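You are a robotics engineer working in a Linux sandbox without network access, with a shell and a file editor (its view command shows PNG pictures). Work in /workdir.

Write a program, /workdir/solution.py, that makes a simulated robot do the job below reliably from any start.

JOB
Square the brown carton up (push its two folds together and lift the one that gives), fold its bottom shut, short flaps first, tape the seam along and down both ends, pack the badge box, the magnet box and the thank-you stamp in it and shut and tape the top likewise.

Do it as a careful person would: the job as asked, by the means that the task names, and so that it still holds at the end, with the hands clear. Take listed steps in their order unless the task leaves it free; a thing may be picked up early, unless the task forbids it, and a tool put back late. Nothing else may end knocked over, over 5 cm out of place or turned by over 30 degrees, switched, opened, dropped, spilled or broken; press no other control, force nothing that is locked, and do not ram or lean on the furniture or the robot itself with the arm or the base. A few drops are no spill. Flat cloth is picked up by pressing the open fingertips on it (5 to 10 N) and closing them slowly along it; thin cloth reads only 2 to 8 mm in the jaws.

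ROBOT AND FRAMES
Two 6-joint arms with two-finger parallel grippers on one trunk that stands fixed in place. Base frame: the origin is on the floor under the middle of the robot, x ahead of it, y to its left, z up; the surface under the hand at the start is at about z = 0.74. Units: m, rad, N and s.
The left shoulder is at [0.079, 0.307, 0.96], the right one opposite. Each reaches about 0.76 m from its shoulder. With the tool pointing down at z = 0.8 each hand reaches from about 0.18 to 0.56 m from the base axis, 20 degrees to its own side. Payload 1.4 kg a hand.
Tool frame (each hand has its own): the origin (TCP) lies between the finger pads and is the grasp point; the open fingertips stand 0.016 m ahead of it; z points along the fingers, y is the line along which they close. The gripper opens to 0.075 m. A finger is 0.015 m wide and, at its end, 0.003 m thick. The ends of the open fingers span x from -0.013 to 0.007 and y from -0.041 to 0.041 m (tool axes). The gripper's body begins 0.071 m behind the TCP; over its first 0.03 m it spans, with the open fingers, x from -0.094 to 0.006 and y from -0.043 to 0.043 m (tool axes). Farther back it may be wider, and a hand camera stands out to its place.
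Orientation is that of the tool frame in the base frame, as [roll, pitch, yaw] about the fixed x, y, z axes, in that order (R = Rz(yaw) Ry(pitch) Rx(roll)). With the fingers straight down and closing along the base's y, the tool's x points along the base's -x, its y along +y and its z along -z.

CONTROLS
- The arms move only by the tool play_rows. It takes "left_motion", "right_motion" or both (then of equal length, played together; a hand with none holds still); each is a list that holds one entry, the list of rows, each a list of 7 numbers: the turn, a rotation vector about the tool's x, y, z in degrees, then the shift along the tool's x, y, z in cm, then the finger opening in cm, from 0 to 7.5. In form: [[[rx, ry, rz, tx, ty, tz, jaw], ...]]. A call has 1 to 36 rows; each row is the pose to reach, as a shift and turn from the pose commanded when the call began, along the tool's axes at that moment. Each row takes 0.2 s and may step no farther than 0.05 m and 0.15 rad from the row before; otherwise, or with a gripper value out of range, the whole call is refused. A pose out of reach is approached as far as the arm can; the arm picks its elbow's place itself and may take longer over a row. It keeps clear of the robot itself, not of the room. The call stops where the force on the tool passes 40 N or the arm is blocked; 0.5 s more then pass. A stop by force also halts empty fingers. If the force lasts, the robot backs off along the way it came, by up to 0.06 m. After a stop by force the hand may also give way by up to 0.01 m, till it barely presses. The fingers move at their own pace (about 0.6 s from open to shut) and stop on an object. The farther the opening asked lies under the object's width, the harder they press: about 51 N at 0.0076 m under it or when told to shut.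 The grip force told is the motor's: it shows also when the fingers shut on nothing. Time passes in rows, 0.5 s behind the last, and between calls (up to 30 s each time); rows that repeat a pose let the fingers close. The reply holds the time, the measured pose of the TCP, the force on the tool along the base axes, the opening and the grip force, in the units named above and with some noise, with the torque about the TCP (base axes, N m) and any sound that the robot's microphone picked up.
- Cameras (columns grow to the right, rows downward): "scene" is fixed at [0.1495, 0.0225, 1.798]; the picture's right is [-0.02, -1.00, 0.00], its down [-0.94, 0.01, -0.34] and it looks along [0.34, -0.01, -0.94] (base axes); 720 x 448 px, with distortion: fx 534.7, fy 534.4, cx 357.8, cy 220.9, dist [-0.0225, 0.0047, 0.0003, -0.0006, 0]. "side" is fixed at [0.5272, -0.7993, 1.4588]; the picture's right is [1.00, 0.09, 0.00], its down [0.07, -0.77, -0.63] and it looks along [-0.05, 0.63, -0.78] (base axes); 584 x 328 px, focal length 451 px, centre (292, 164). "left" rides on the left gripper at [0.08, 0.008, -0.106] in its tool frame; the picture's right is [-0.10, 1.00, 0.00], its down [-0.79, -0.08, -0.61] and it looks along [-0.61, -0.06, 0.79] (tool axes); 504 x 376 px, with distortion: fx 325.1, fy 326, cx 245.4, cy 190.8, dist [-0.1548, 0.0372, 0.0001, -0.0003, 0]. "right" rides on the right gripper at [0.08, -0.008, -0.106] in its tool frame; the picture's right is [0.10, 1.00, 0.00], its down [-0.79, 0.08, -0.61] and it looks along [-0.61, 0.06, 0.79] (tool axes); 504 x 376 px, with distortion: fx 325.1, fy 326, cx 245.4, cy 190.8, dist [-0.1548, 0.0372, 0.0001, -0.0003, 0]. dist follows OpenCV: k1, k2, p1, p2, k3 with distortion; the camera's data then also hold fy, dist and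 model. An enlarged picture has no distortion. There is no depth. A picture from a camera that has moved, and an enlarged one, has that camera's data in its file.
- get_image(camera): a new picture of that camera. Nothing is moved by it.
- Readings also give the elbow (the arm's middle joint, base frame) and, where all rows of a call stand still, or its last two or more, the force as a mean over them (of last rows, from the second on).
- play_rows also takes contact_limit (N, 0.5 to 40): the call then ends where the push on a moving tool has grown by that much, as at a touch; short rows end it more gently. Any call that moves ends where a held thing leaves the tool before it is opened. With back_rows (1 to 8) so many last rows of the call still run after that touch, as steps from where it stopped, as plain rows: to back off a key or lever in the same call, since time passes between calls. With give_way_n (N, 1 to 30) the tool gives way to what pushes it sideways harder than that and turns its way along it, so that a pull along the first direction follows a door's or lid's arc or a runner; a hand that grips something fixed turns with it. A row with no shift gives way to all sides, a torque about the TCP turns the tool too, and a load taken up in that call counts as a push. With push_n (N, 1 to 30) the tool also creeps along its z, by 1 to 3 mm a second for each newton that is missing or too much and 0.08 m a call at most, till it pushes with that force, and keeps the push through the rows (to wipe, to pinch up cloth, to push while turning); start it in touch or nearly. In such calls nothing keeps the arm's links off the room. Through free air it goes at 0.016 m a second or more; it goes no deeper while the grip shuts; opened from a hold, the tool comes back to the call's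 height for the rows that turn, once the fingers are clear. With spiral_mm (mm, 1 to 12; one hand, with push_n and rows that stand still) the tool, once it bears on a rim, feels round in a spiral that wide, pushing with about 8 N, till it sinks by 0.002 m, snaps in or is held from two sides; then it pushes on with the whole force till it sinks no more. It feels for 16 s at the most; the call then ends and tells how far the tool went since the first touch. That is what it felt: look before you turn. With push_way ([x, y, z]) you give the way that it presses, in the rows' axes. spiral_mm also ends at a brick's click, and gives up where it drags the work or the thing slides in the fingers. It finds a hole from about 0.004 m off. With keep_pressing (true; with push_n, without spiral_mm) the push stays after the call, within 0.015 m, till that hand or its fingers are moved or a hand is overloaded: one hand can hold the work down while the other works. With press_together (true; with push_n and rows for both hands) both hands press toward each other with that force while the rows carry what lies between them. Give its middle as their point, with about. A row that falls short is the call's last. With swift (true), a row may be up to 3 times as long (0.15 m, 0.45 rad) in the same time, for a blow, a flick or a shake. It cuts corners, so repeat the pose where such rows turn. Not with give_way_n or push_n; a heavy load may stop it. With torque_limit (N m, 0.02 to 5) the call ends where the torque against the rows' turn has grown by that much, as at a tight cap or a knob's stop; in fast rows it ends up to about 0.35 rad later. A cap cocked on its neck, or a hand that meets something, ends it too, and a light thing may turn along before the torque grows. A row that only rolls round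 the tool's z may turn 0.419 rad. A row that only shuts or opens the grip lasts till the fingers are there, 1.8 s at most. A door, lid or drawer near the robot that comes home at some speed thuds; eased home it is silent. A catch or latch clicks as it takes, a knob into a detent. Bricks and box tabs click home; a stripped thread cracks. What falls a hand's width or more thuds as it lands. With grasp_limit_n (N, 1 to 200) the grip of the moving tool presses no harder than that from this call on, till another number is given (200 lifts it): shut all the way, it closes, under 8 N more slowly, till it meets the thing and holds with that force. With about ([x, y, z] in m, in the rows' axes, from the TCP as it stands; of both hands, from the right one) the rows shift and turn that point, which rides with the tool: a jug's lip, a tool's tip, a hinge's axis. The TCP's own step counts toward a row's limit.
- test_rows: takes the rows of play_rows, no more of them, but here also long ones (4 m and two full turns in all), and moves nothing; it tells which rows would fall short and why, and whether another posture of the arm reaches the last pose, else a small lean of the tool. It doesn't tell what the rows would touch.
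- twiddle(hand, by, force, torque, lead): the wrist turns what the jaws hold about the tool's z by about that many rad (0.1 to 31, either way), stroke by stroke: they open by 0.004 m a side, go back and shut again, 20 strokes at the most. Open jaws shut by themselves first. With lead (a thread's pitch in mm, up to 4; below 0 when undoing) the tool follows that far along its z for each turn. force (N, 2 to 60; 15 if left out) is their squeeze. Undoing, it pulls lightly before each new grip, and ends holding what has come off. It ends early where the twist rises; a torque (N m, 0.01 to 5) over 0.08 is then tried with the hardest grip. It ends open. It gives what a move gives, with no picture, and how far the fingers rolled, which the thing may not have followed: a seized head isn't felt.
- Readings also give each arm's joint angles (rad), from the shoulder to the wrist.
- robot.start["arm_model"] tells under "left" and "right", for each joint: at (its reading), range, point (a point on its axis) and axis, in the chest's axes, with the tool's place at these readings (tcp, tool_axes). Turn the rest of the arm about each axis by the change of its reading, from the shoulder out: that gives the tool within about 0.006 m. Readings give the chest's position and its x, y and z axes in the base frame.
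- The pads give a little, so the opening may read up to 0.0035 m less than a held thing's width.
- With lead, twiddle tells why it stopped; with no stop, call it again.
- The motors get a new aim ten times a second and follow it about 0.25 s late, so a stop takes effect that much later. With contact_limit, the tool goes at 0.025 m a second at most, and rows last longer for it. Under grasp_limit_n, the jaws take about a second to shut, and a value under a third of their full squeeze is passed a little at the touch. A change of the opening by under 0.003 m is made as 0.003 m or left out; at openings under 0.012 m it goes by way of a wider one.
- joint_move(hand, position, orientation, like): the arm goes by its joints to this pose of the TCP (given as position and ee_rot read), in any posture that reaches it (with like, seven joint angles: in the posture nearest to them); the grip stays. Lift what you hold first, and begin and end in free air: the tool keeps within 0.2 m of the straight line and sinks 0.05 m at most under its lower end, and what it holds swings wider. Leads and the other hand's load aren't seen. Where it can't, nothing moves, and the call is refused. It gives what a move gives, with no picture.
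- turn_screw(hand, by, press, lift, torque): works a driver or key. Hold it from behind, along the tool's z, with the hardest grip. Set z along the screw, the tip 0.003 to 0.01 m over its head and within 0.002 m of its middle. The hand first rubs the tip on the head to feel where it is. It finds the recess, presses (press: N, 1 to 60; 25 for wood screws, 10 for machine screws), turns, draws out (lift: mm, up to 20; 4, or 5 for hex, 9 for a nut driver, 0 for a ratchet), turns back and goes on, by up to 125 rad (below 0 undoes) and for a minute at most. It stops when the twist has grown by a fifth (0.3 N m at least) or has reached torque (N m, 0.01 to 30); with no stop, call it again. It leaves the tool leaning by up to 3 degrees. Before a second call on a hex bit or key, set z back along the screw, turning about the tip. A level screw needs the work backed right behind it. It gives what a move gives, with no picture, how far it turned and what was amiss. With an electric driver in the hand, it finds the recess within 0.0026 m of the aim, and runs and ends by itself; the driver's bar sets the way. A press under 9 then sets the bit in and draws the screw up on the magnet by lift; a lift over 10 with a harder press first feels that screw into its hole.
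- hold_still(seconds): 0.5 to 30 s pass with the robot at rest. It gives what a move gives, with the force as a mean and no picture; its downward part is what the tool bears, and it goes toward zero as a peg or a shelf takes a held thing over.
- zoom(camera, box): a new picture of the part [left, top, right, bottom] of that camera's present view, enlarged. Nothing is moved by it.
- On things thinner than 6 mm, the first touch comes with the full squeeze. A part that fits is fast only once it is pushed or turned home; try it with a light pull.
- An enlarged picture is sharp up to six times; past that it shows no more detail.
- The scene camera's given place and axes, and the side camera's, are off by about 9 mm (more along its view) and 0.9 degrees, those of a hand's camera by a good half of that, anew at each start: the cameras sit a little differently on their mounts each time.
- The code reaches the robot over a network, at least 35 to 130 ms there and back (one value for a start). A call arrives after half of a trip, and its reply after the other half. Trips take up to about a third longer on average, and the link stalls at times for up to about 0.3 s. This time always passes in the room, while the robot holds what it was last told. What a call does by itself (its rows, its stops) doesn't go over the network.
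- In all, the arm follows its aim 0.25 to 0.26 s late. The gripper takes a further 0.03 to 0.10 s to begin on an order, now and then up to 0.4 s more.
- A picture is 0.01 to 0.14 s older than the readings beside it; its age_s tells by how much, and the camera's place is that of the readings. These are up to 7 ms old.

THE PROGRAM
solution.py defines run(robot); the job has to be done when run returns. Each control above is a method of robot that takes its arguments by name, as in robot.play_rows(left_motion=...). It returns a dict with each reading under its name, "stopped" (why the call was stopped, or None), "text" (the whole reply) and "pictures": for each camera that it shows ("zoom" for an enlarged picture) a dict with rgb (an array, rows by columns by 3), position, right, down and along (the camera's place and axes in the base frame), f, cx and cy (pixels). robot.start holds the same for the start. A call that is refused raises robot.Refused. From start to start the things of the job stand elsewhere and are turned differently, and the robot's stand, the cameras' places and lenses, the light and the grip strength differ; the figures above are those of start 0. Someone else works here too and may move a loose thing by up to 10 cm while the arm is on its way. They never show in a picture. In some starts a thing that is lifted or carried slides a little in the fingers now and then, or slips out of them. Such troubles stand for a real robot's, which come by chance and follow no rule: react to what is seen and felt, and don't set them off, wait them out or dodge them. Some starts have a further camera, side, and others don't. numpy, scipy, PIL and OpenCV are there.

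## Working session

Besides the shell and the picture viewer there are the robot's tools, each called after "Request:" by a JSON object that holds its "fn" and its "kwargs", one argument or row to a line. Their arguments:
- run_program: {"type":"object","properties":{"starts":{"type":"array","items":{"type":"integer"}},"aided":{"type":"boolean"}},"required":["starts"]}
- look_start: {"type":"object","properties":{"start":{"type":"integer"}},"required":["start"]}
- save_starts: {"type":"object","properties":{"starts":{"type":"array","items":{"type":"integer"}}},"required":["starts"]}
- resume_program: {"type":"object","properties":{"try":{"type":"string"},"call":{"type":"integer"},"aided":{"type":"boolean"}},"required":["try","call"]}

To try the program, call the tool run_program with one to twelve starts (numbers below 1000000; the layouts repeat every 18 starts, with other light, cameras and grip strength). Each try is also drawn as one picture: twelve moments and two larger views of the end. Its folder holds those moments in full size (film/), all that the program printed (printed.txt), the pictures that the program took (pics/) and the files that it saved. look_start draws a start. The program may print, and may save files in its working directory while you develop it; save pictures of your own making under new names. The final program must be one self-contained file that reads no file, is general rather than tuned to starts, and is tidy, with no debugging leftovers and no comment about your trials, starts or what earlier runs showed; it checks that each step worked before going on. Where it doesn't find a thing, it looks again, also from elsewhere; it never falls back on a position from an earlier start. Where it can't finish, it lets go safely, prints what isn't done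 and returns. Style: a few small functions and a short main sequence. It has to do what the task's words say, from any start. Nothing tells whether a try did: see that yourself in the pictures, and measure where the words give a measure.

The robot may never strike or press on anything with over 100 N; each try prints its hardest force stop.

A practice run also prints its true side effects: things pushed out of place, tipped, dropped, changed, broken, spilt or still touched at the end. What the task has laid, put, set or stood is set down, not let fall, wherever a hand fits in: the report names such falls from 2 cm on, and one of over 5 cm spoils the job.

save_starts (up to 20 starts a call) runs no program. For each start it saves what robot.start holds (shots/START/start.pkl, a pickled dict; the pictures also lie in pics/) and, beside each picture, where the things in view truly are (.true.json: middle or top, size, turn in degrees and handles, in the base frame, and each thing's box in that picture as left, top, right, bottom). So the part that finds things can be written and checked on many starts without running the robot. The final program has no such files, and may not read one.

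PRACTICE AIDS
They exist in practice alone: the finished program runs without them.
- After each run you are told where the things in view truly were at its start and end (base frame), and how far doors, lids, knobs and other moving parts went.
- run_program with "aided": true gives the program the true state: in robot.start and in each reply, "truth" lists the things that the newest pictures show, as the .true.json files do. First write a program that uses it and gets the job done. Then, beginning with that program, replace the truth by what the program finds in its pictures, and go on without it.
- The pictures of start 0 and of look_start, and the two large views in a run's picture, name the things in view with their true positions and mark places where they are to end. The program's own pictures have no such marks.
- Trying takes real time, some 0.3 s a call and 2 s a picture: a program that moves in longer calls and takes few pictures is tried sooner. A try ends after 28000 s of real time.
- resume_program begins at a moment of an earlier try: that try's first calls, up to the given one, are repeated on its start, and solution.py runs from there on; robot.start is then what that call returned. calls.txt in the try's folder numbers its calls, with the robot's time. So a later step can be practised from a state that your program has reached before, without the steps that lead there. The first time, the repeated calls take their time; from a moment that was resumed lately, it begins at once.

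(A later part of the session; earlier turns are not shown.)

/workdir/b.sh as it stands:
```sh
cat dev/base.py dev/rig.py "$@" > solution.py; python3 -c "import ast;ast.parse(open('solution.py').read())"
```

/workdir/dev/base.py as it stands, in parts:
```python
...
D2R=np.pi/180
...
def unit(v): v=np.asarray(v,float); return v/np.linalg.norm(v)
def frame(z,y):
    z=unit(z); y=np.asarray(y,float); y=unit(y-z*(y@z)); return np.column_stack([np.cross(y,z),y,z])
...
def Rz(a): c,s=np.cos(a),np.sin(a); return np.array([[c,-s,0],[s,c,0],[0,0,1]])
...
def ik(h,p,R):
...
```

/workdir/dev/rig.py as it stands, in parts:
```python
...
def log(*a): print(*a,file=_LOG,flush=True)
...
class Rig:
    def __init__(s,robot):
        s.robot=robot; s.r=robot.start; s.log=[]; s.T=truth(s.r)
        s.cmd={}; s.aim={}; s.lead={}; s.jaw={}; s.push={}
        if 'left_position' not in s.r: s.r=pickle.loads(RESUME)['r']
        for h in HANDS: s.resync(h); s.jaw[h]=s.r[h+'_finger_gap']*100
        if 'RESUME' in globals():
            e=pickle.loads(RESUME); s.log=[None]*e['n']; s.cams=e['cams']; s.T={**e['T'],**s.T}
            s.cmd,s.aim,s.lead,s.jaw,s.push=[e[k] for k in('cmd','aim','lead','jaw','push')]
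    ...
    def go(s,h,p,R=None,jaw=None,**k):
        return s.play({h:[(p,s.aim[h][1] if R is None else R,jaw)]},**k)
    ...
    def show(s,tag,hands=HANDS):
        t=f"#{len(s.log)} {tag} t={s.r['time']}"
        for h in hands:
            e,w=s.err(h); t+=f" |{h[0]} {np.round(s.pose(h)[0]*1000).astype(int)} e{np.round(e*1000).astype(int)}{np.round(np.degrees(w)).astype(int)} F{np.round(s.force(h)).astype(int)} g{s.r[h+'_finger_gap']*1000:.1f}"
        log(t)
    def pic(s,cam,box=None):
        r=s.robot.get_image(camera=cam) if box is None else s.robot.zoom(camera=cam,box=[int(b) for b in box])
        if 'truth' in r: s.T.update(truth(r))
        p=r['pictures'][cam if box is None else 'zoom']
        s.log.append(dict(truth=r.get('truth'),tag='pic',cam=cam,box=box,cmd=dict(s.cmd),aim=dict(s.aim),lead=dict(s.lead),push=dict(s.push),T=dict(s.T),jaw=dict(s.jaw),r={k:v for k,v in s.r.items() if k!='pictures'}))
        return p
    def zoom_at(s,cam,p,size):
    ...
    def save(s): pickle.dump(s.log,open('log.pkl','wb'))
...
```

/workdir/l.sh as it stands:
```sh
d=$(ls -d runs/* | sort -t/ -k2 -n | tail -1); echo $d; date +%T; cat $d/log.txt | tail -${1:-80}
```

```bash
cd /workdir && cat dev/e5.py dev/e6.py dev/e7.py; ls shots/1 shots/1/pics; cat shots/1/pics/*scene*.true.json | head -c 6000
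```

```text
def run(robot):
    g=Rig(robot); T=g.T
    def geo():
        b=T['c back wall']; a=-unit(b['axis']); u=np.cross(Z,a); RF=np.array(b['pivot']); RF[2]=0.747; return a,u,RF,RF+0.37*u
    def tip(p,R): return p-0.012*R[:,2]
    def Rs(tl,tr): return frame(-Z*np.cos(tl*D2R)-u*np.sin(tl*D2R),u),frame(-Z*np.cos(tr*D2R)+u*np.sin(tr*D2R),u)
    def opened(): return T['c left wall']['now']>5
    a,u,RF,LF=geo()
    RL,RR=Rs(10,10)
    l0=LF+0.015*u; l0[2]=0.745; r0=RF-0.015*u; r0[2]=0.745
    N=np.zeros(3)
    g.play({'left':[(tip(l0+0.10*Z,RL),RL,0,N),(tip(l0+0.02*Z,RL),RL)],'right':[(tip(r0+0.10*Z,RR),RR,0,N),(tip(r0+0.02*Z,RR),RR)]},hold=3)
    g.play({'left':[(tip(l0,RL),RL)],'right':[(tip(r0,RR),RR)]},hold=2,step=0.005)
    l0=l0-0.018*u; r0=r0+0.018*u
    g.play({'left':[(tip(l0,RL),RL)],'right':[(tip(r0,RR),RR)]},hold=2,step=0.005); g.show('touch')
    g.play({'left':[(tip(l0,RL),RL,0,wr(-8*u-2*Z,RL))],'right':[(tip(r0,RR),RR,0,wr(8*u-1*Z,RR))]},rows_min=5,hold=2); g.show('in')
    r1=r0+0.02*Z; F=21; d=unit(u-0.06*Z)
    g.play({'left':[(tip(l0,RL),RL,0,wr(-8*d-2*Z,RL))],'right':[(tip(r1,RR),RR,0,wr(8*d+Z,RR))]},rows_min=5,hold=2); g.show('up')
    sw=[(3,0),(3,35),(9,35),(9,0),(15,0),(15,35),(21,35),(21,0),(27,0),(27,35),(35,35),(35,0)]
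    for t in sw:
        RL,RR=Rs(*t)
        g.play({'left':[(tip(l0,RL),RL,0,wr(-F*d-2*Z,RL))],'right':[(tip(r1,RR),RR,0,wr(F*d+Z,RR))]},turn=0.03,rows_min=5,hold=2); g.show(str(t)); log('     ',T['c left wall']['now'],T['c back wall']['now'],g.T['c back wall']['pivot'])
        if opened() or g.r['stopped']: break
    g.pic('right',[170,100,330,220]); g.pic('left',[170,100,330,220])
    g.pic('side')
    g.save()
def run(robot):
    g=Rig(robot); T=g.T; g.pic('side')
    b=T['c back wall']; a=-unit(b['axis']); u=np.cross(Z,a)
    def tip(p,R): return p-0.012*R[:,2]
    def Rs(tl,tr): return frame(-Z*np.cos(tl*D2R)-u*np.sin(tl*D2R),u),frame(-Z*np.cos(tr*D2R)+u*np.sin(tr*D2R),u)
    l0=g.aim['left'][0]+0.012*g.aim['left'][1][:,2]; r1=g.aim['right'][0]+0.012*g.aim['right'][1][:,2]
    t0=7*D2R
    def arc(th): t=th*D2R; return r1+0.15*(u*(np.cos(t0)-np.cos(t))+Z*(np.sin(t)-np.sin(t0)))
    def step(th,F):
        RL,RR=Rs(15+th*0.3,0); sh=-u*0.07*min(1,max(0,th-20)/70)+Z*0.01*min(1,max(0,th-20)/30)
        l=l0+sh; r=arc(th)+sh; d=unit(l-r)
        g.play({'left':[(tip(l,RL),RL,0,wr(-F*d,RL))],'right':[(tip(r,RR),RR,0,wr(F*d,RR))]},step=0.01,rows_min=4,hold=2); g.show(str(th)); log('    ',angles(T),T['c back wall']['pivot'],T['c left wall']['pivot'],T['c right wall']['pivot'])
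    for th,F in ((15,16),(25,12),(35,9),(50,6),(70,5),(90,4),(100,4),(110,4)): step(th,F)
    g.pic('side'); g.pic('scene')
    for th,F in ((100,2),(90,0),(80,0),(60,0)): step(th,F)
    g.pic('side')
    for k in range(3):
        g.note(robot.hold_still(seconds=5)); log(angles(g.T))
    g.save()
def run(robot):
    g=Rig(robot); T=g.T; g.pic('side')
    N=np.zeros(3)
    def tip(p,R): return p-0.012*R[:,2]
    def geo():
        a=-unit(T['c back wall']['axis']); a[2]=0; u=np.cross(Z,a); H2=np.array(T['c right wall']['pivot']); return u,H2,T['c left wall']['now']
    def Rs(u,tl,tr): return frame(-Z*np.cos(tl*D2R)-u*np.sin(tl*D2R),u),frame(-Z*np.cos(tr*D2R)+u*np.sin(tr*D2R),u)
    def release():
        u,H2,th=geo()
        g.play({'right':[(g.aim['right'][0]-0.03*u+0.01*Z,g.aim['right'][1],0,N),(g.aim['right'][0]-0.12*u+0.04*Z,g.aim['right'][1])],'left':[(g.aim['left'][0],g.aim['left'][1],0,N),(g.aim['left'][0]+0.01*u,g.aim['left'][1])]},step=0.01,hold=3); log('released',angles(T))
    g.note(robot.hold_still(seconds=25)); log('held',angles(T))
    release()
    for target in (135,160):
        u,H2,th0=geo(); H2[2]=0.743
        l=H2+0.226*u+0.004*Z; RL,RR=Rs(u,45,0)
        def rf(th): return H2+0.15*(-u*np.cos(th*D2R)+Z*np.sin(th*D2R))
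        g.play({'left':[(tip(l+0.02*u+0.01*Z,RL),RL),(tip(l,RL),RL)],'right':[(tip(rf(th0)-0.03*u+0.04*Z,RR),RR),(tip(rf(th0)-0.025*u-0.008*Z,RR),RR)]},step=0.01)
        for th in np.arange(th0,106,6):
            r=rf(th)-0.008*Z-0.004*u
            g.play({'left':[(tip(l,RL),RL,0,wr(-2*u-Z,RL))],'right':[(tip(r,RR),RR,0,wr(1.5*u-2*Z,RR))]},step=0.01)
        g.show('105'); log(angles(T))
        g.play({'left':[(g.aim['left'][0]+0.12*u+0.09*Z,RL,0,N)]}); log('left away',angles(T)); g.pic('side')
        break
    g.save()
shots/1:
pics
start.pkl

shots/1/pics:
000_left.json
000_left.png
000_left.true.json
000_right.json
000_right.png
000_right.true.json
000_scene.json
000_scene.png
000_scene.true.json
000_side.json
000_side.png
000_side.true.json
{"time_s": 0.0, "things": [{"name": "brown carton", "centre": [0.357, -0.127, 0.742], "size": [0.22, 0.101, 0.004], "yaw": -89.0, "tilt": 0, "foot_top_z": [0.74, 0.743]}, {"name": "badge box", "centre": [0.262, 0.081, 0.755], "size": [0.075, 0.05, 0.03], "yaw": 151.0, "tilt": 0, "foot_top_z": [0.74, 0.77], "box": [263, 310, 290, 344]}, {"name": "brown carton inside", "top": [0.312, -0.127, 0.818], "size": [0.208, 0.138], "yaw": -89.0}, {"name": "magnet box", "centre": [0.373, 0.115, 0.757], "size": [0.085, 0.045, 0.035], "yaw": -135.0, "tilt": 0, "foot_top_z": [0.74, 0.775]}, {"name": "thank-you stamp", "centre": [0.578, -0.041, 0.752], "size": [0.06, 0.04, 0.025], "yaw": -154.0, "tilt": 0, "foot_top_z": [0.74, 0.765], "box": [270, 173, 299, 201]}, {"name": "brown carton back wall", "centre": [0.358, -0.277, 0.751], "moves": "turns", "axis": [-1.0, -0.01, 0.0], "pivot": [0.359, -0.387, 0.749], "now": 178.0, "shut_open": [90.0, 0.0], "box": [354, 227, 431, 273]}, {"name": "brown carton back bottom flap", "centre": [0.269, -0.277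, 0.751], "handles": [[0.24, -0.313, 0.751]], "moves": "turns", "axis": [0.01, -1.0, 0.0], "pivot": [0.307, -0.277, 0.751], "now": 0.0, "shut_open": [90.0, 0.0], "box": [370, 250, 452, 302]}, {"name": "brown carton front bottom flap", "centre": [0.268, -0.128, 0.742], "handles": [[0.238, -0.092, 0.742]], "moves": "turns", "axis": [-0.01, 1.0, 0.0], "pivot": [0.306, -0.127, 0.742], "now": 0.0, "shut_open": [90.0, 0.0], "box": [322, 273, 392, 324]}, {"name": "brown carton left wall", "centre": [0.356, -0.092, 0.748], "moves": "turns", "axis": [-1.0, -0.01, 0.0], "pivot": [0.357, -0.167, 0.749], "now": 2.0, "shut_open": [90.0, 0.0], "box": [297, 235, 369, 293]}, {"name": "brown carton back top flap", "centre": [0.447, -0.276, 0.751], "handles": [[0.477, -0.275, 0.751]], "moves": "turns", "axis": [-0.01, 1.0, 0.0], "pivot": [0.409, -0.276, 0.751], "now": 0.0, "shut_open": [90.0, 0.0], "box": [345, 203, 374, 233]}, {"name": "brown carton left bottom flap", "centre": [0.271, -0.092, 0.748], "handles": [[0.242, -0.117, 0.749]], "moves": "turns", "axis": [0.01, -1.0, 0.03], "pivot": [0.309, -0.092, 0.748], "now": 0.0, "shut_open": [90.0, 0.0], "box": [311, 271, 379, 323]}, {"name": "brown carton front top flap", "centre": [0.445, -0.126, 0.742], "handles": [[0.475, -0.125, 0.742]], "moves": "turns", "axis": [0.01, -1.0, 0.0], "pivot": [0.407, -0.126, 0.742], "now": 0.0, "shut_open": [90.0, 0.0], "box": [288, 206, 355, 234]}, {"name": "brown carton left top flap", "centre": [0.441, -0.091, 0.748], "handles": [[0.471, -0.09, 0.748]], "moves": "turns", "axis": [-0.01, 1.0, -0.03], "pivot": [0.403, -0.091, 0.748], "now": 0.0, "shut_open": [90.0, 0.0], "box": [289, 208, 354, 256]}, {"name": "teal tape gun", "centre": [0.479, -0.595, 0.769], "size": [0.307, 0.125, 0.058], "yaw": 20.0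, "tilt": 0, "foot_top_z": [0.74, 0.798], "handles": [[0.397, -0.643, 0.769]], "box": [468, 91, 555, 195]}]}
```

View /workdir/start0/pics/000_scene.png

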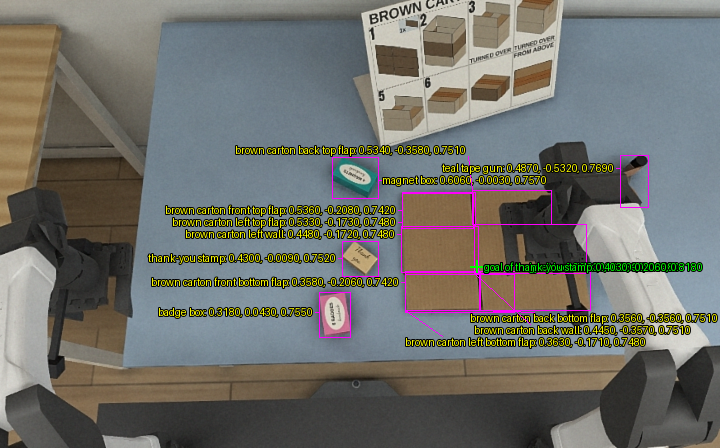

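View /workdir/start0/pics/000_side.png

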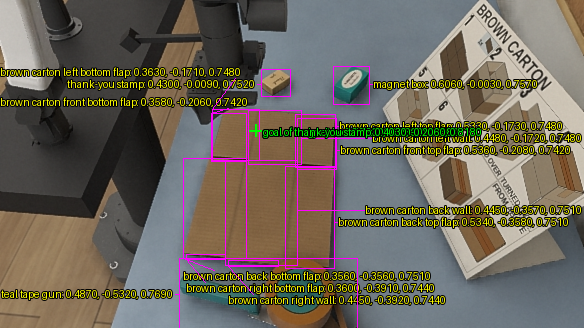

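```bash
cd /workdir && ls v pics runs/011_start1 runs/011_start1/pics; ls -la v | head -50
```

```text
pics:

runs/011_start1:
calls.txt
film
film.png
log.pkl
log.txt
pics
printed.txt
solution.py

runs/011_start1/pics:
017_side.json
017_side.png
029_side.json
029_side.png
030_scene.json
030_scene.png
036_side.json
036_side.png

v:
all0.png
all1.png
all2.png
m.png
total 8376
drwxr-xr-x 2 agent agent    4096 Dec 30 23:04 .
drwxr-xr-x 8 agent agent    4096 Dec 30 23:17 ..
-rw-r--r-- 1 agent agent 2614470 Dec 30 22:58 all0.png
-rw-r--r-- 1 agent agent 2636196 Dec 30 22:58 all1.png
-rw-r--r-- 1 agent agent 2655111 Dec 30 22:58 all2.png
-rw-r--r-- 1 agent agent  651436 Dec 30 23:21 m.png
```

```bash
cd /workdir && ./m.py -r 11 -c 2 -w 700 && cat runs/011_start1/log.txt && cat runs/011_start1/calls.txt | head -50
```

```text
runs/011_start1 4 (1400, 924)
#12 15 t=29.5 |l [359 -21 762] e[ 3 -5  5][-1 -1  0] F[ 2 14  1] g0.0 |r [ 356 -373  797] e[-3  7 -1][2 0 0] F[  0 -15   0] g0.0
     bB=0 fB=0 lB=0 rB=-0 bT=-0 fT=0 lT=-0 bW=162 lW=18 rW=18 [0.357, -0.375, 0.789] [0.357, -0.155, 0.789] [0.357, -0.232, 0.743]
#13 25 t=31.3 |l [361 -25 762] e[ 6 -4  4][-1 -1  0] F[ 3 10 -1] g0.0 |r [ 358 -370  823] e[-1  6 -1][2 1 0] F[  0 -10   1] g0.0
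     bB=0 fB=0 lB=0 rB=-0 bT=-0 fT=0 lT=-0 bW=152 lW=28 rW=28 [0.359, -0.37, 0.815] [0.359, -0.15, 0.815] [0.359, -0.238, 0.743]
#14 35 t=33.0 |l [363 -36 766] e[ 8 -6  5][-2 -1  0] F[ 3  7 -2] g0.0 |r [ 355 -367  848] e[-4  6 -1][2 1 0] F[ 0 -7  1] g0.0
     bB=0 fB=0 lB=0 rB=-0 bT=-0 fT=0 lT=-0 bW=139 lW=41 rW=41 [0.357, -0.366, 0.84] [0.361, -0.146, 0.845] [0.359, -0.251, 0.743]
#15 50 t=34.8 |l [360 -55 772] e[  5 -11   7][-3 -1  0] F[ 3  2 -3] g0.0 |r [ 356 -356  880] e[-3  6 -4][1 1 0] F[ 0 -4  0] g0.0
     bB=0 fB=0 lB=0 rB=-0 bT=-0 fT=0 lT=-0 bW=119 lW=61 rW=61 [0.358, -0.353, 0.87] [0.36, -0.133, 0.882] [0.358, -0.272, 0.743]
#16 70 t=36.6 |l [361 -76 779] e[  6 -13  14][-3 -2  0] F[1 2 0] g0.0 |r [ 357 -330  904] e[-3  7 -6][1 1 0] F[ 0 -2 -1] g0.0
     bB=0 fB=0 lB=0 rB=-0 bT=-0 fT=0 lT=-0 bW=97 lW=83 rW=83 [0.358, -0.326, 0.893] [0.363, -0.106, 0.912] [0.358, -0.294, 0.746]
#17 90 t=38.4 |l [360 -90 775] e[ 5 -8 11][-3 -2 -1] F[0 1 0] g0.0 |r [ 357 -300  912] e[-2  5 -7][1 1 0] F[ 0 -2 -1] g0.0
     bB=0 fB=0 lB=0 rB=-0 bT=-0 fT=0 lT=-0 bW=81 lW=99 rW=99 [0.359, -0.294, 0.9] [0.365, -0.075, 0.912] [0.355, -0.31, 0.75]
#18 100 t=40.1 |l [358 -92 776] e[  4 -10  12][-2 -2  0] F[0 1 0] g0.0 |r [ 360 -273  911] e[ 0  6 -6][1 1 0] F[ 0 -1  1] g0.0
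     bB=0 fB=0 lB=0 rB=-0 bT=-0 fT=0 lT=-0 bW=69 lW=111 rW=111 [0.36, -0.267, 0.898] [0.364, -0.047, 0.907] [0.355, -0.314, 0.756]
#19 110 t=41.9 |l [360 -88 777] e[ 6 -7 14][-3 -1  0] F[1 3 0] g0.0 |r [ 357 -254  905] e[-3  0 -5][0 1 0] F[-1 -3  1] g0.0
     bB=0 fB=0 lB=0 rB=-0 bT=-0 fT=0 lT=1 bW=63 lW=117 rW=117 [0.357, -0.247, 0.892] [0.369, -0.028, 0.903] [0.351, -0.309, 0.755]
#22 100 t=43.9 |l [357 -84 770] e[ 2 -3  7][-1 -1  0] F[-1  2 -1] g0.0 |r [ 358 -277  913] e[-2  2 -4][0 1 0] F[ 0  0 -2] g0.0
     bB=0 fB=0 lB=0 rB=-0 bT=-0 fT=0 lT=1 rT=-0 bW=75 lW=105 rW=105 [0.359, -0.269, 0.899] [0.367, -0.049, 0.904] [0.351, -0.305, 0.754]
#23 90 t=45.6 |l [356 -80 765] e[1 2 1][0 0 0] F[-1  1 -1] g0.0 |r [ 358 -305  917] e[-2  0 -2][0 1 0] F[ 0  1 -1] g0.0
     bB=0 fB=0 lB=0 rB=-0 bT=-0 fT=0 lT=1 rT=-0 bW=122 lW=58 rW=58 [0.352, -0.383, 0.869] [0.356, -0.163, 0.873] [0.353, -0.301, 0.743]
#24 80 t=47.4 |l [354 -70 760] e[-1  2 -4][0 1 0] F[-1  0 -1] g0.0 |r [ 361 -321  915] e[ 1  0 -2][0 0 0] F[2 0 0] g0.0
     bB=0 fB=0 lB=0 rB=-0 bT=-0 fT=0 lT=1 rT=-0 bW=123 lW=57 rW=57 [0.352, -0.382, 0.87] [0.355, -0.162, 0.87] [0.353, -0.302, 0.743]
#25 60 t=49.2 |l [351 -53 760] e[-4  1 -5][0 1 0] F[-1  0 -1] g0.0 |r [ 360 -350  897] e[ 0  1 -1][0 0 0] F[0 1 1] g0.0
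     bB=0 fB=0 lB=0 rB=-0 bT=-0 fT=0 lT=1 rT=-0 bW=123 lW=57 rW=57 [0.352, -0.382, 0.87] [0.355, -0.162, 0.87] [0.353, -0.302, 0.743]
bB=0 fB=0 lB=0 rB=-0 bT=-0 fT=0 lT=1 rT=-0 bW=123 lW=57 rW=57
bB=0 fB=0 lB=0 rB=-0 bT=-0 fT=0 lT=1 rT=-0 bW=123 lW=57 rW=57
bB=0 fB=0 lB=0 rB=-0 bT=-0 fT=0 lT=1 rT=-0 bW=123 lW=57 rW=57
1 3.4 s play_rows
2 5.4 s play_rows
3 7.2 s play_rows
4 9.2 s play_rows
5 11.1 s play_rows
6 13.3 s play_rows
7 18.5 s play_rows
8 20.5 s play_rows
9 25.7 s play_rows
10 27.7 s play_rows
11 27.7 s get_image
12 29.5 s play_rows
13 31.3 s play_rows
14 33.0 s play_rows
15 34.8 s play_rows
16 36.6 s play_rows
17 38.4 s play_rows
18 40.1 s play_rows
19 41.9 s play_rows
20 42.0 s get_image
21 42.1 s get_image
22 43.9 s play_rows
23 45.6 s play_rows
24 47.4 s play_rows
25 49.2 s play_rows
26 49.2 s get_image
27 54.8 s hold_still
28 60.4 s hold_still
29 65.9 s hold_still
```

View /workdir/v/m.png

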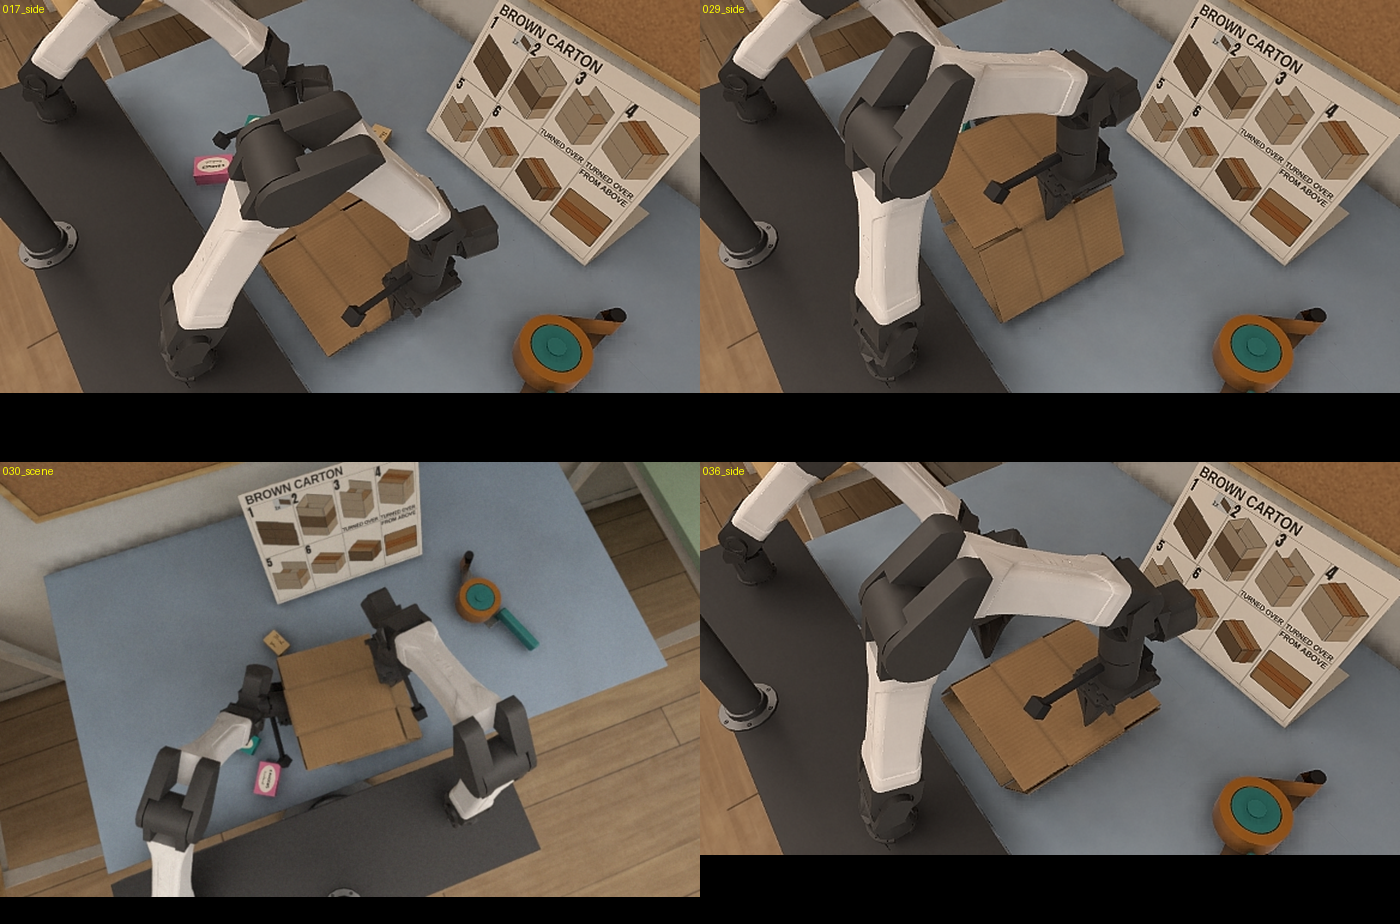

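```bash
cd /workdir && cat > dev/e8.py <<'EOF'
def run(robot):
    g=Rig(robot); T=g.T
    G=T['teal tape gun']; c=np.array(G['centre']); yaw=G['yaw']*D2R; a=Rz(yaw)@X; b=np.cross(Z,a)
    log(G)
    g.zoom_at('side',c,0.3); g.zoom_at('side',c+0.1*a,0.13); g.zoom_at('scene',c,0.3); g.zoom_at('scene',c+0.1*a,0.13)
    g.zoom_at('side',[0.7,-0.1,0.86],0.42)
    # hand camera above the nose
    R=frame(-Z*np.cos(0.6)+X*np.sin(0.6),-Y)
    def look(p,along,down,d):
        a_t=unit([-0.61,0.06,0.79]); d_t=unit([-0.79,0.08,-0.61]); Ct=frame(a_t,d_t); Cw=frame(along,down); R=Cw@Ct.T
        return np.array(p)-d*unit(along)-R@[0.08,-0.008,-0.106],R
    nose=c+0.11*a
    for al,dn,d in ((-Z+0.7*X,-X,0.22),(-Z+0.9*X+0.5*Y,-X,0.22),(-Z+0.7*X-0.6*Y,-X,0.22)):
        p,R=look(nose,al,dn,d); log(p,ik('right',p,R))
        if ik('right',p,R)[1]>0:
            g.go('right',p,R,hold=2); g.show('look'); g.pic('right'); g.pic('right',[126,94,378,282])
    g.save()
EOF
./b.sh dev/e8.py
```

```text
(no output)
```

Request:
{"fn": "run_program", "kwargs": {
  "starts": [1],
  "aided": true
}}

```text
start 1: the program ran to its end; ended at 0 s after 5 calls; force stops 0; side effects: none; picture: runs/013_start1/film.png
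truly, at the start (base frame, m): brown carton middle [0.357, -0.127, 0.742], turned -89.0 degrees; badge box middle [0.262, 0.081, 0.755], turned 151.0 degrees; brown carton inside top [0.312, -0.127, 0.818], turned -89.0 degrees; magnet box middle [0.373, 0.115, 0.757], turned -135.0 degrees; thank-you stamp middle [0.578, -0.041, 0.752], turned -154.0 degrees; brown carton back wall middle [0.358, -0.277, 0.751], turned to 178.0 degrees (shut 90.0, open 0.0); brown carton back bottom flap middle [0.269, -0.277, 0.751], turned to 0.0 degrees (shut 90.0, open 0.0); brown carton front bottom flap middle [0.268, -0.128, 0.742], turned to 0.0 degrees (shut 90.0, open 0.0); brown carton left wall middle [0.356, -0.092, 0.748], turned to 2.0 degrees (shut 90.0, open 0.0); brown carton back top flap middle [0.447, -0.276, 0.751], turned to 0.0 degrees (shut 90.0, open 0.0); brown carton left bottom flap middle [0.271, -0.092, 0.748], turned to 0.0 degrees (shut 90.0, open 0.0); brown carton front top flap middle [0.445, -0.126, 0.742], turned to 0.0 degrees (shut 90.0, open 0.0); brown carton left top flap middle [0.441, -0.091, 0.748], turned to 0.0 degrees (shut 90.0, open 0.0); teal tape gun middle [0.479, -0.595, 0.769], turned 20.0 degrees
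truly, at the end (base frame, m): brown carton middle [0.357, -0.127, 0.742], turned -89.0 degrees; badge box middle [0.262, 0.081, 0.755], turned 151.0 degrees; brown carton inside top [0.312, -0.127, 0.818], turned -89.0 degrees; magnet box middle [0.373, 0.115, 0.757], turned -135.0 degrees; thank-you stamp middle [0.578, -0.041, 0.752], turned -154.0 degrees; brown carton back wall middle [0.358, -0.277, 0.751], turned to 178.0 degrees (shut 90.0, open 0.0); brown carton back bottom flap middle [0.269, -0.277, 0.751], turned to 0.0 degrees (shut 90.0, open 0.0); brown carton front bottom flap middle [0.268, -0.128, 0.742], turned to 0.0 degrees (shut 90.0, open 0.0); brown carton left wall middle [0.356, -0.092, 0.748], turned to 2.0 degrees (shut 90.0, open 0.0); brown carton back top flap middle [0.447, -0.276, 0.751], turned to 0.0 degrees (shut 90.0, open 0.0); brown carton left bottom flap middle [0.271, -0.092, 0.748], turned to 0.0 degrees (shut 90.0, open 0.0); brown carton front top flap middle [0.445, -0.126, 0.742], turned to 0.0 degrees (shut 90.0, open 0.0); brown carton left top flap middle [0.441, -0.091, 0.748], turned to 0.0 degrees (shut 90.0, open 0.0); teal tape gun middle [0.479, -0.595, 0.769], turned 20.0 degrees
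truly, parts that move: brown carton back wall turns from 90 (shut) to 0 (open) degrees: 178 at the start, 178 to 178 on the way, 178 at the end; brown carton back bottom flap turns from 90 (shut) to 0 (open) degrees: 0 at the start, 0 to 0 on the way, 0 at the end; brown carton front bottom flap turns from 90 (shut) to 0 (open) degrees: 0 at the start, 0 to 0 on the way, 0 at the end; brown carton left wall turns from 90 (shut) to 0 (open) degrees: 2 at the start, 2 to 2 on the way, 2 at the end; brown carton back top flap turns from 90 (shut) to 0 (open) degrees: 0 at the start, 0 to 0 on the way, 0 at the end; brown carton left bottom flap turns from 90 (shut) to 0 (open) degrees: 0 at the start, 0 to 0 on the way, 0 at the end; brown carton front top flap turns from 90 (shut) to 0 (open) degrees: 0 at the start, 0 to 0 on the way, 0 at the end; brown carton left top flap turns from 90 (shut) to 0 (open) degrees: 0 at the start, 0 to 0 on the way, 0 at the end
```

```bash
cd /workdir && ./l.sh; ./m.py -c 2 -w 720
```

```text
runs/013_start1
23:25:59
{'name': 'teal tape gun', 'centre': [0.479, -0.595, 0.769], 'size': [0.307, 0.125, 0.058], 'yaw': 20.0, 'tilt': 0, 'foot_top_z': [0.74, 0.798], 'handles': [[0.397, -0.643, 0.769]]}
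[ 0.5337 -0.5575  0.8411] (array([-0.6973,  0.9572,  2.0625, -1.0655,  0.9117,  2.9989]), np.float64(-0.9398577111175364))
[ 0.529  -0.5882  0.8303] (array([-0.7598,  1.0651,  1.9585, -1.1373,  0.7316, -2.8056]), np.float64(-0.7465689713898862))
[ 0.5389 -0.5187  0.8337] (array([-0.5868,  0.9402,  2.1734, -1.2044,  1.2024,  2.5431]), np.float64(-0.48412396304067595))
runs/013_start1 5 (1440, 1425)
```

View /workdir/v/m.png

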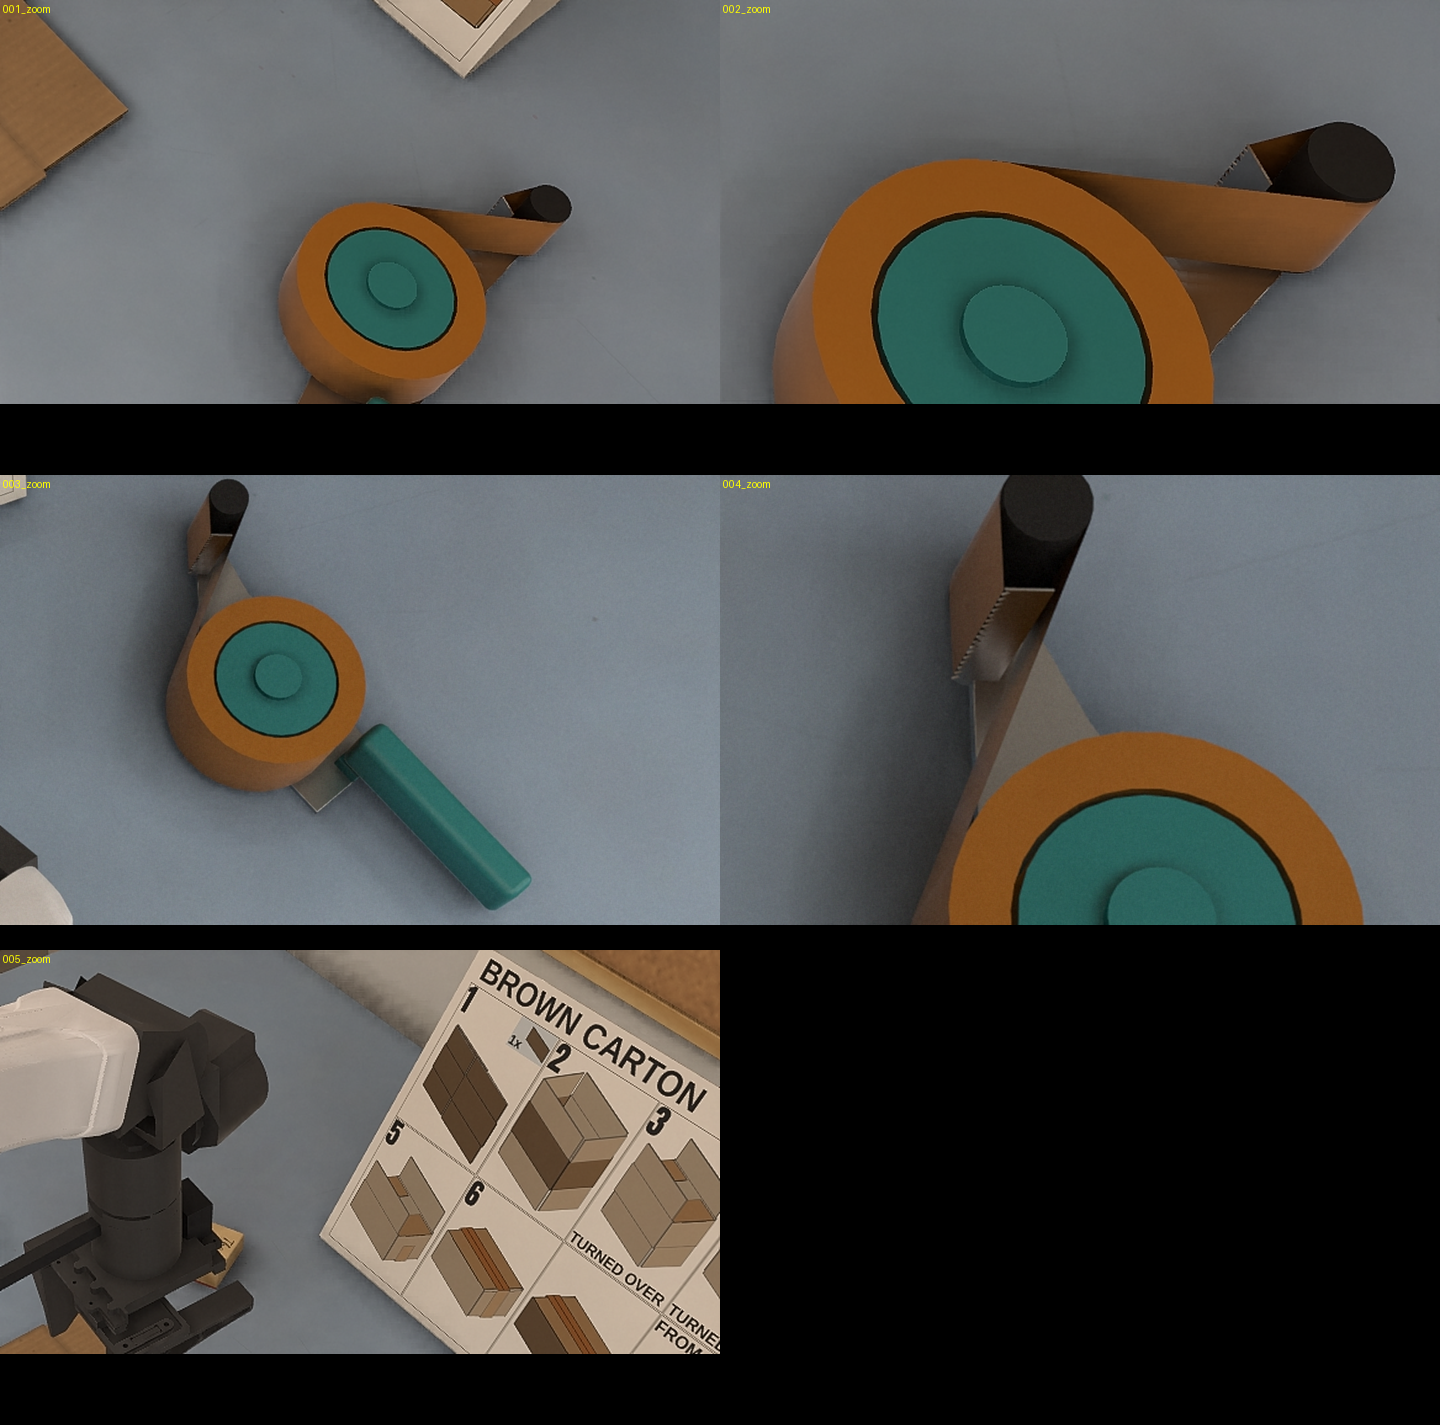

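```bash
cd /workdir && cat runs/013_start1/pics/003_zoom.json; cat > dev/rect.py <<'EOF'
import numpy as np, json, cv2, sys
def load(f):
    c=json.load(open(f[:-4]+'.json')); c['rgb']=cv2.imread(f)[...,::-1]
    for k in('position','right','down','along'): c[k]=np.array(c[k])
    return c
def proj(c,P):
    d=P-c['position']; z=d@c['along']; x=(d@c['right'])/z; y=(d@c['down'])/z
    if c.get('dist') is not None:
        k1,k2,p1,p2,k3=c['dist']; r=x*x+y*y; s=1+k1*r+k2*r*r+k3*r**3
        x,y=x*s+2*p1*x*y+p2*(r+2*x*x),y*s+p1*(r+2*y*y)+2*p2*x*y
    return np.stack([c['cx']+c['f']*x,c['cy']+c.get('fy',c['f'])*y],-1)
def rect(c,o,a,b,ra,rb,res):
    A,B=np.meshgrid(np.arange(*ra,res),np.arange(rb[1],rb[0],-res)); P=o+A[...,None]*a+B[...,None]*b
    uv=proj(c,P).astype(np.float32); return cv2.remap(np.ascontiguousarray(c['rgb']),uv[...,0],uv[...,1],cv2.INTER_CUBIC)
def grid(im,ra,rb,res,step=0.02):
    im=im.copy()
    for x in np.arange(np.ceil(ra[0]/step)*step,ra[1],step):
        u=int((x-ra[0])/res); im[::3,u]=(255,255,0); cv2.putText(im,f'{x*1000:.0f}',(u+2,12),0,0.4,(255,255,0))
    for y in np.arange(np.ceil(rb[0]/step)*step,rb[1],step):
        v=min(int((rb[1]-y)/res),im.shape[0]-1); im[v,::3]=(255,255,0); cv2.putText(im,f'{y*1000:.0f}',(2,v-2),0,0.4,(255,255,0))
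    return im
EOF
python3 - <<'EOF'
import sys; sys.path.insert(0,'dev')
from rect import *
t=np.radians(20); a=np.array([np.cos(t),np.sin(t),0]); b=np.array([-np.sin(t),np.cos(t),0])
out=[]
for f in('003','001'):
    c=load(f'runs/013_start1/pics/{f}_zoom.png')
    ra,rb=(-0.18,0.19),(-0.09,0.10)
    out.append(grid(rect(c,np.array([0.479,-0.595,0.795]),a,b,ra,rb,0.0003),ra,rb,0.0003))
cv2.imwrite('v/m.png',np.vstack(out)[...,::-1])
EOF
```

```text
{"position": [0.2158, -0.0834, 1.791], "right": [-0.3379, -0.9412, 0.0], "down": [-0.9193, 0.33, -0.2145], "along": [0.2019, -0.0725, -0.9767], "f": 1798.8, "cx": -292.2, "cy": 545.4, "age_s": 0.083}
```

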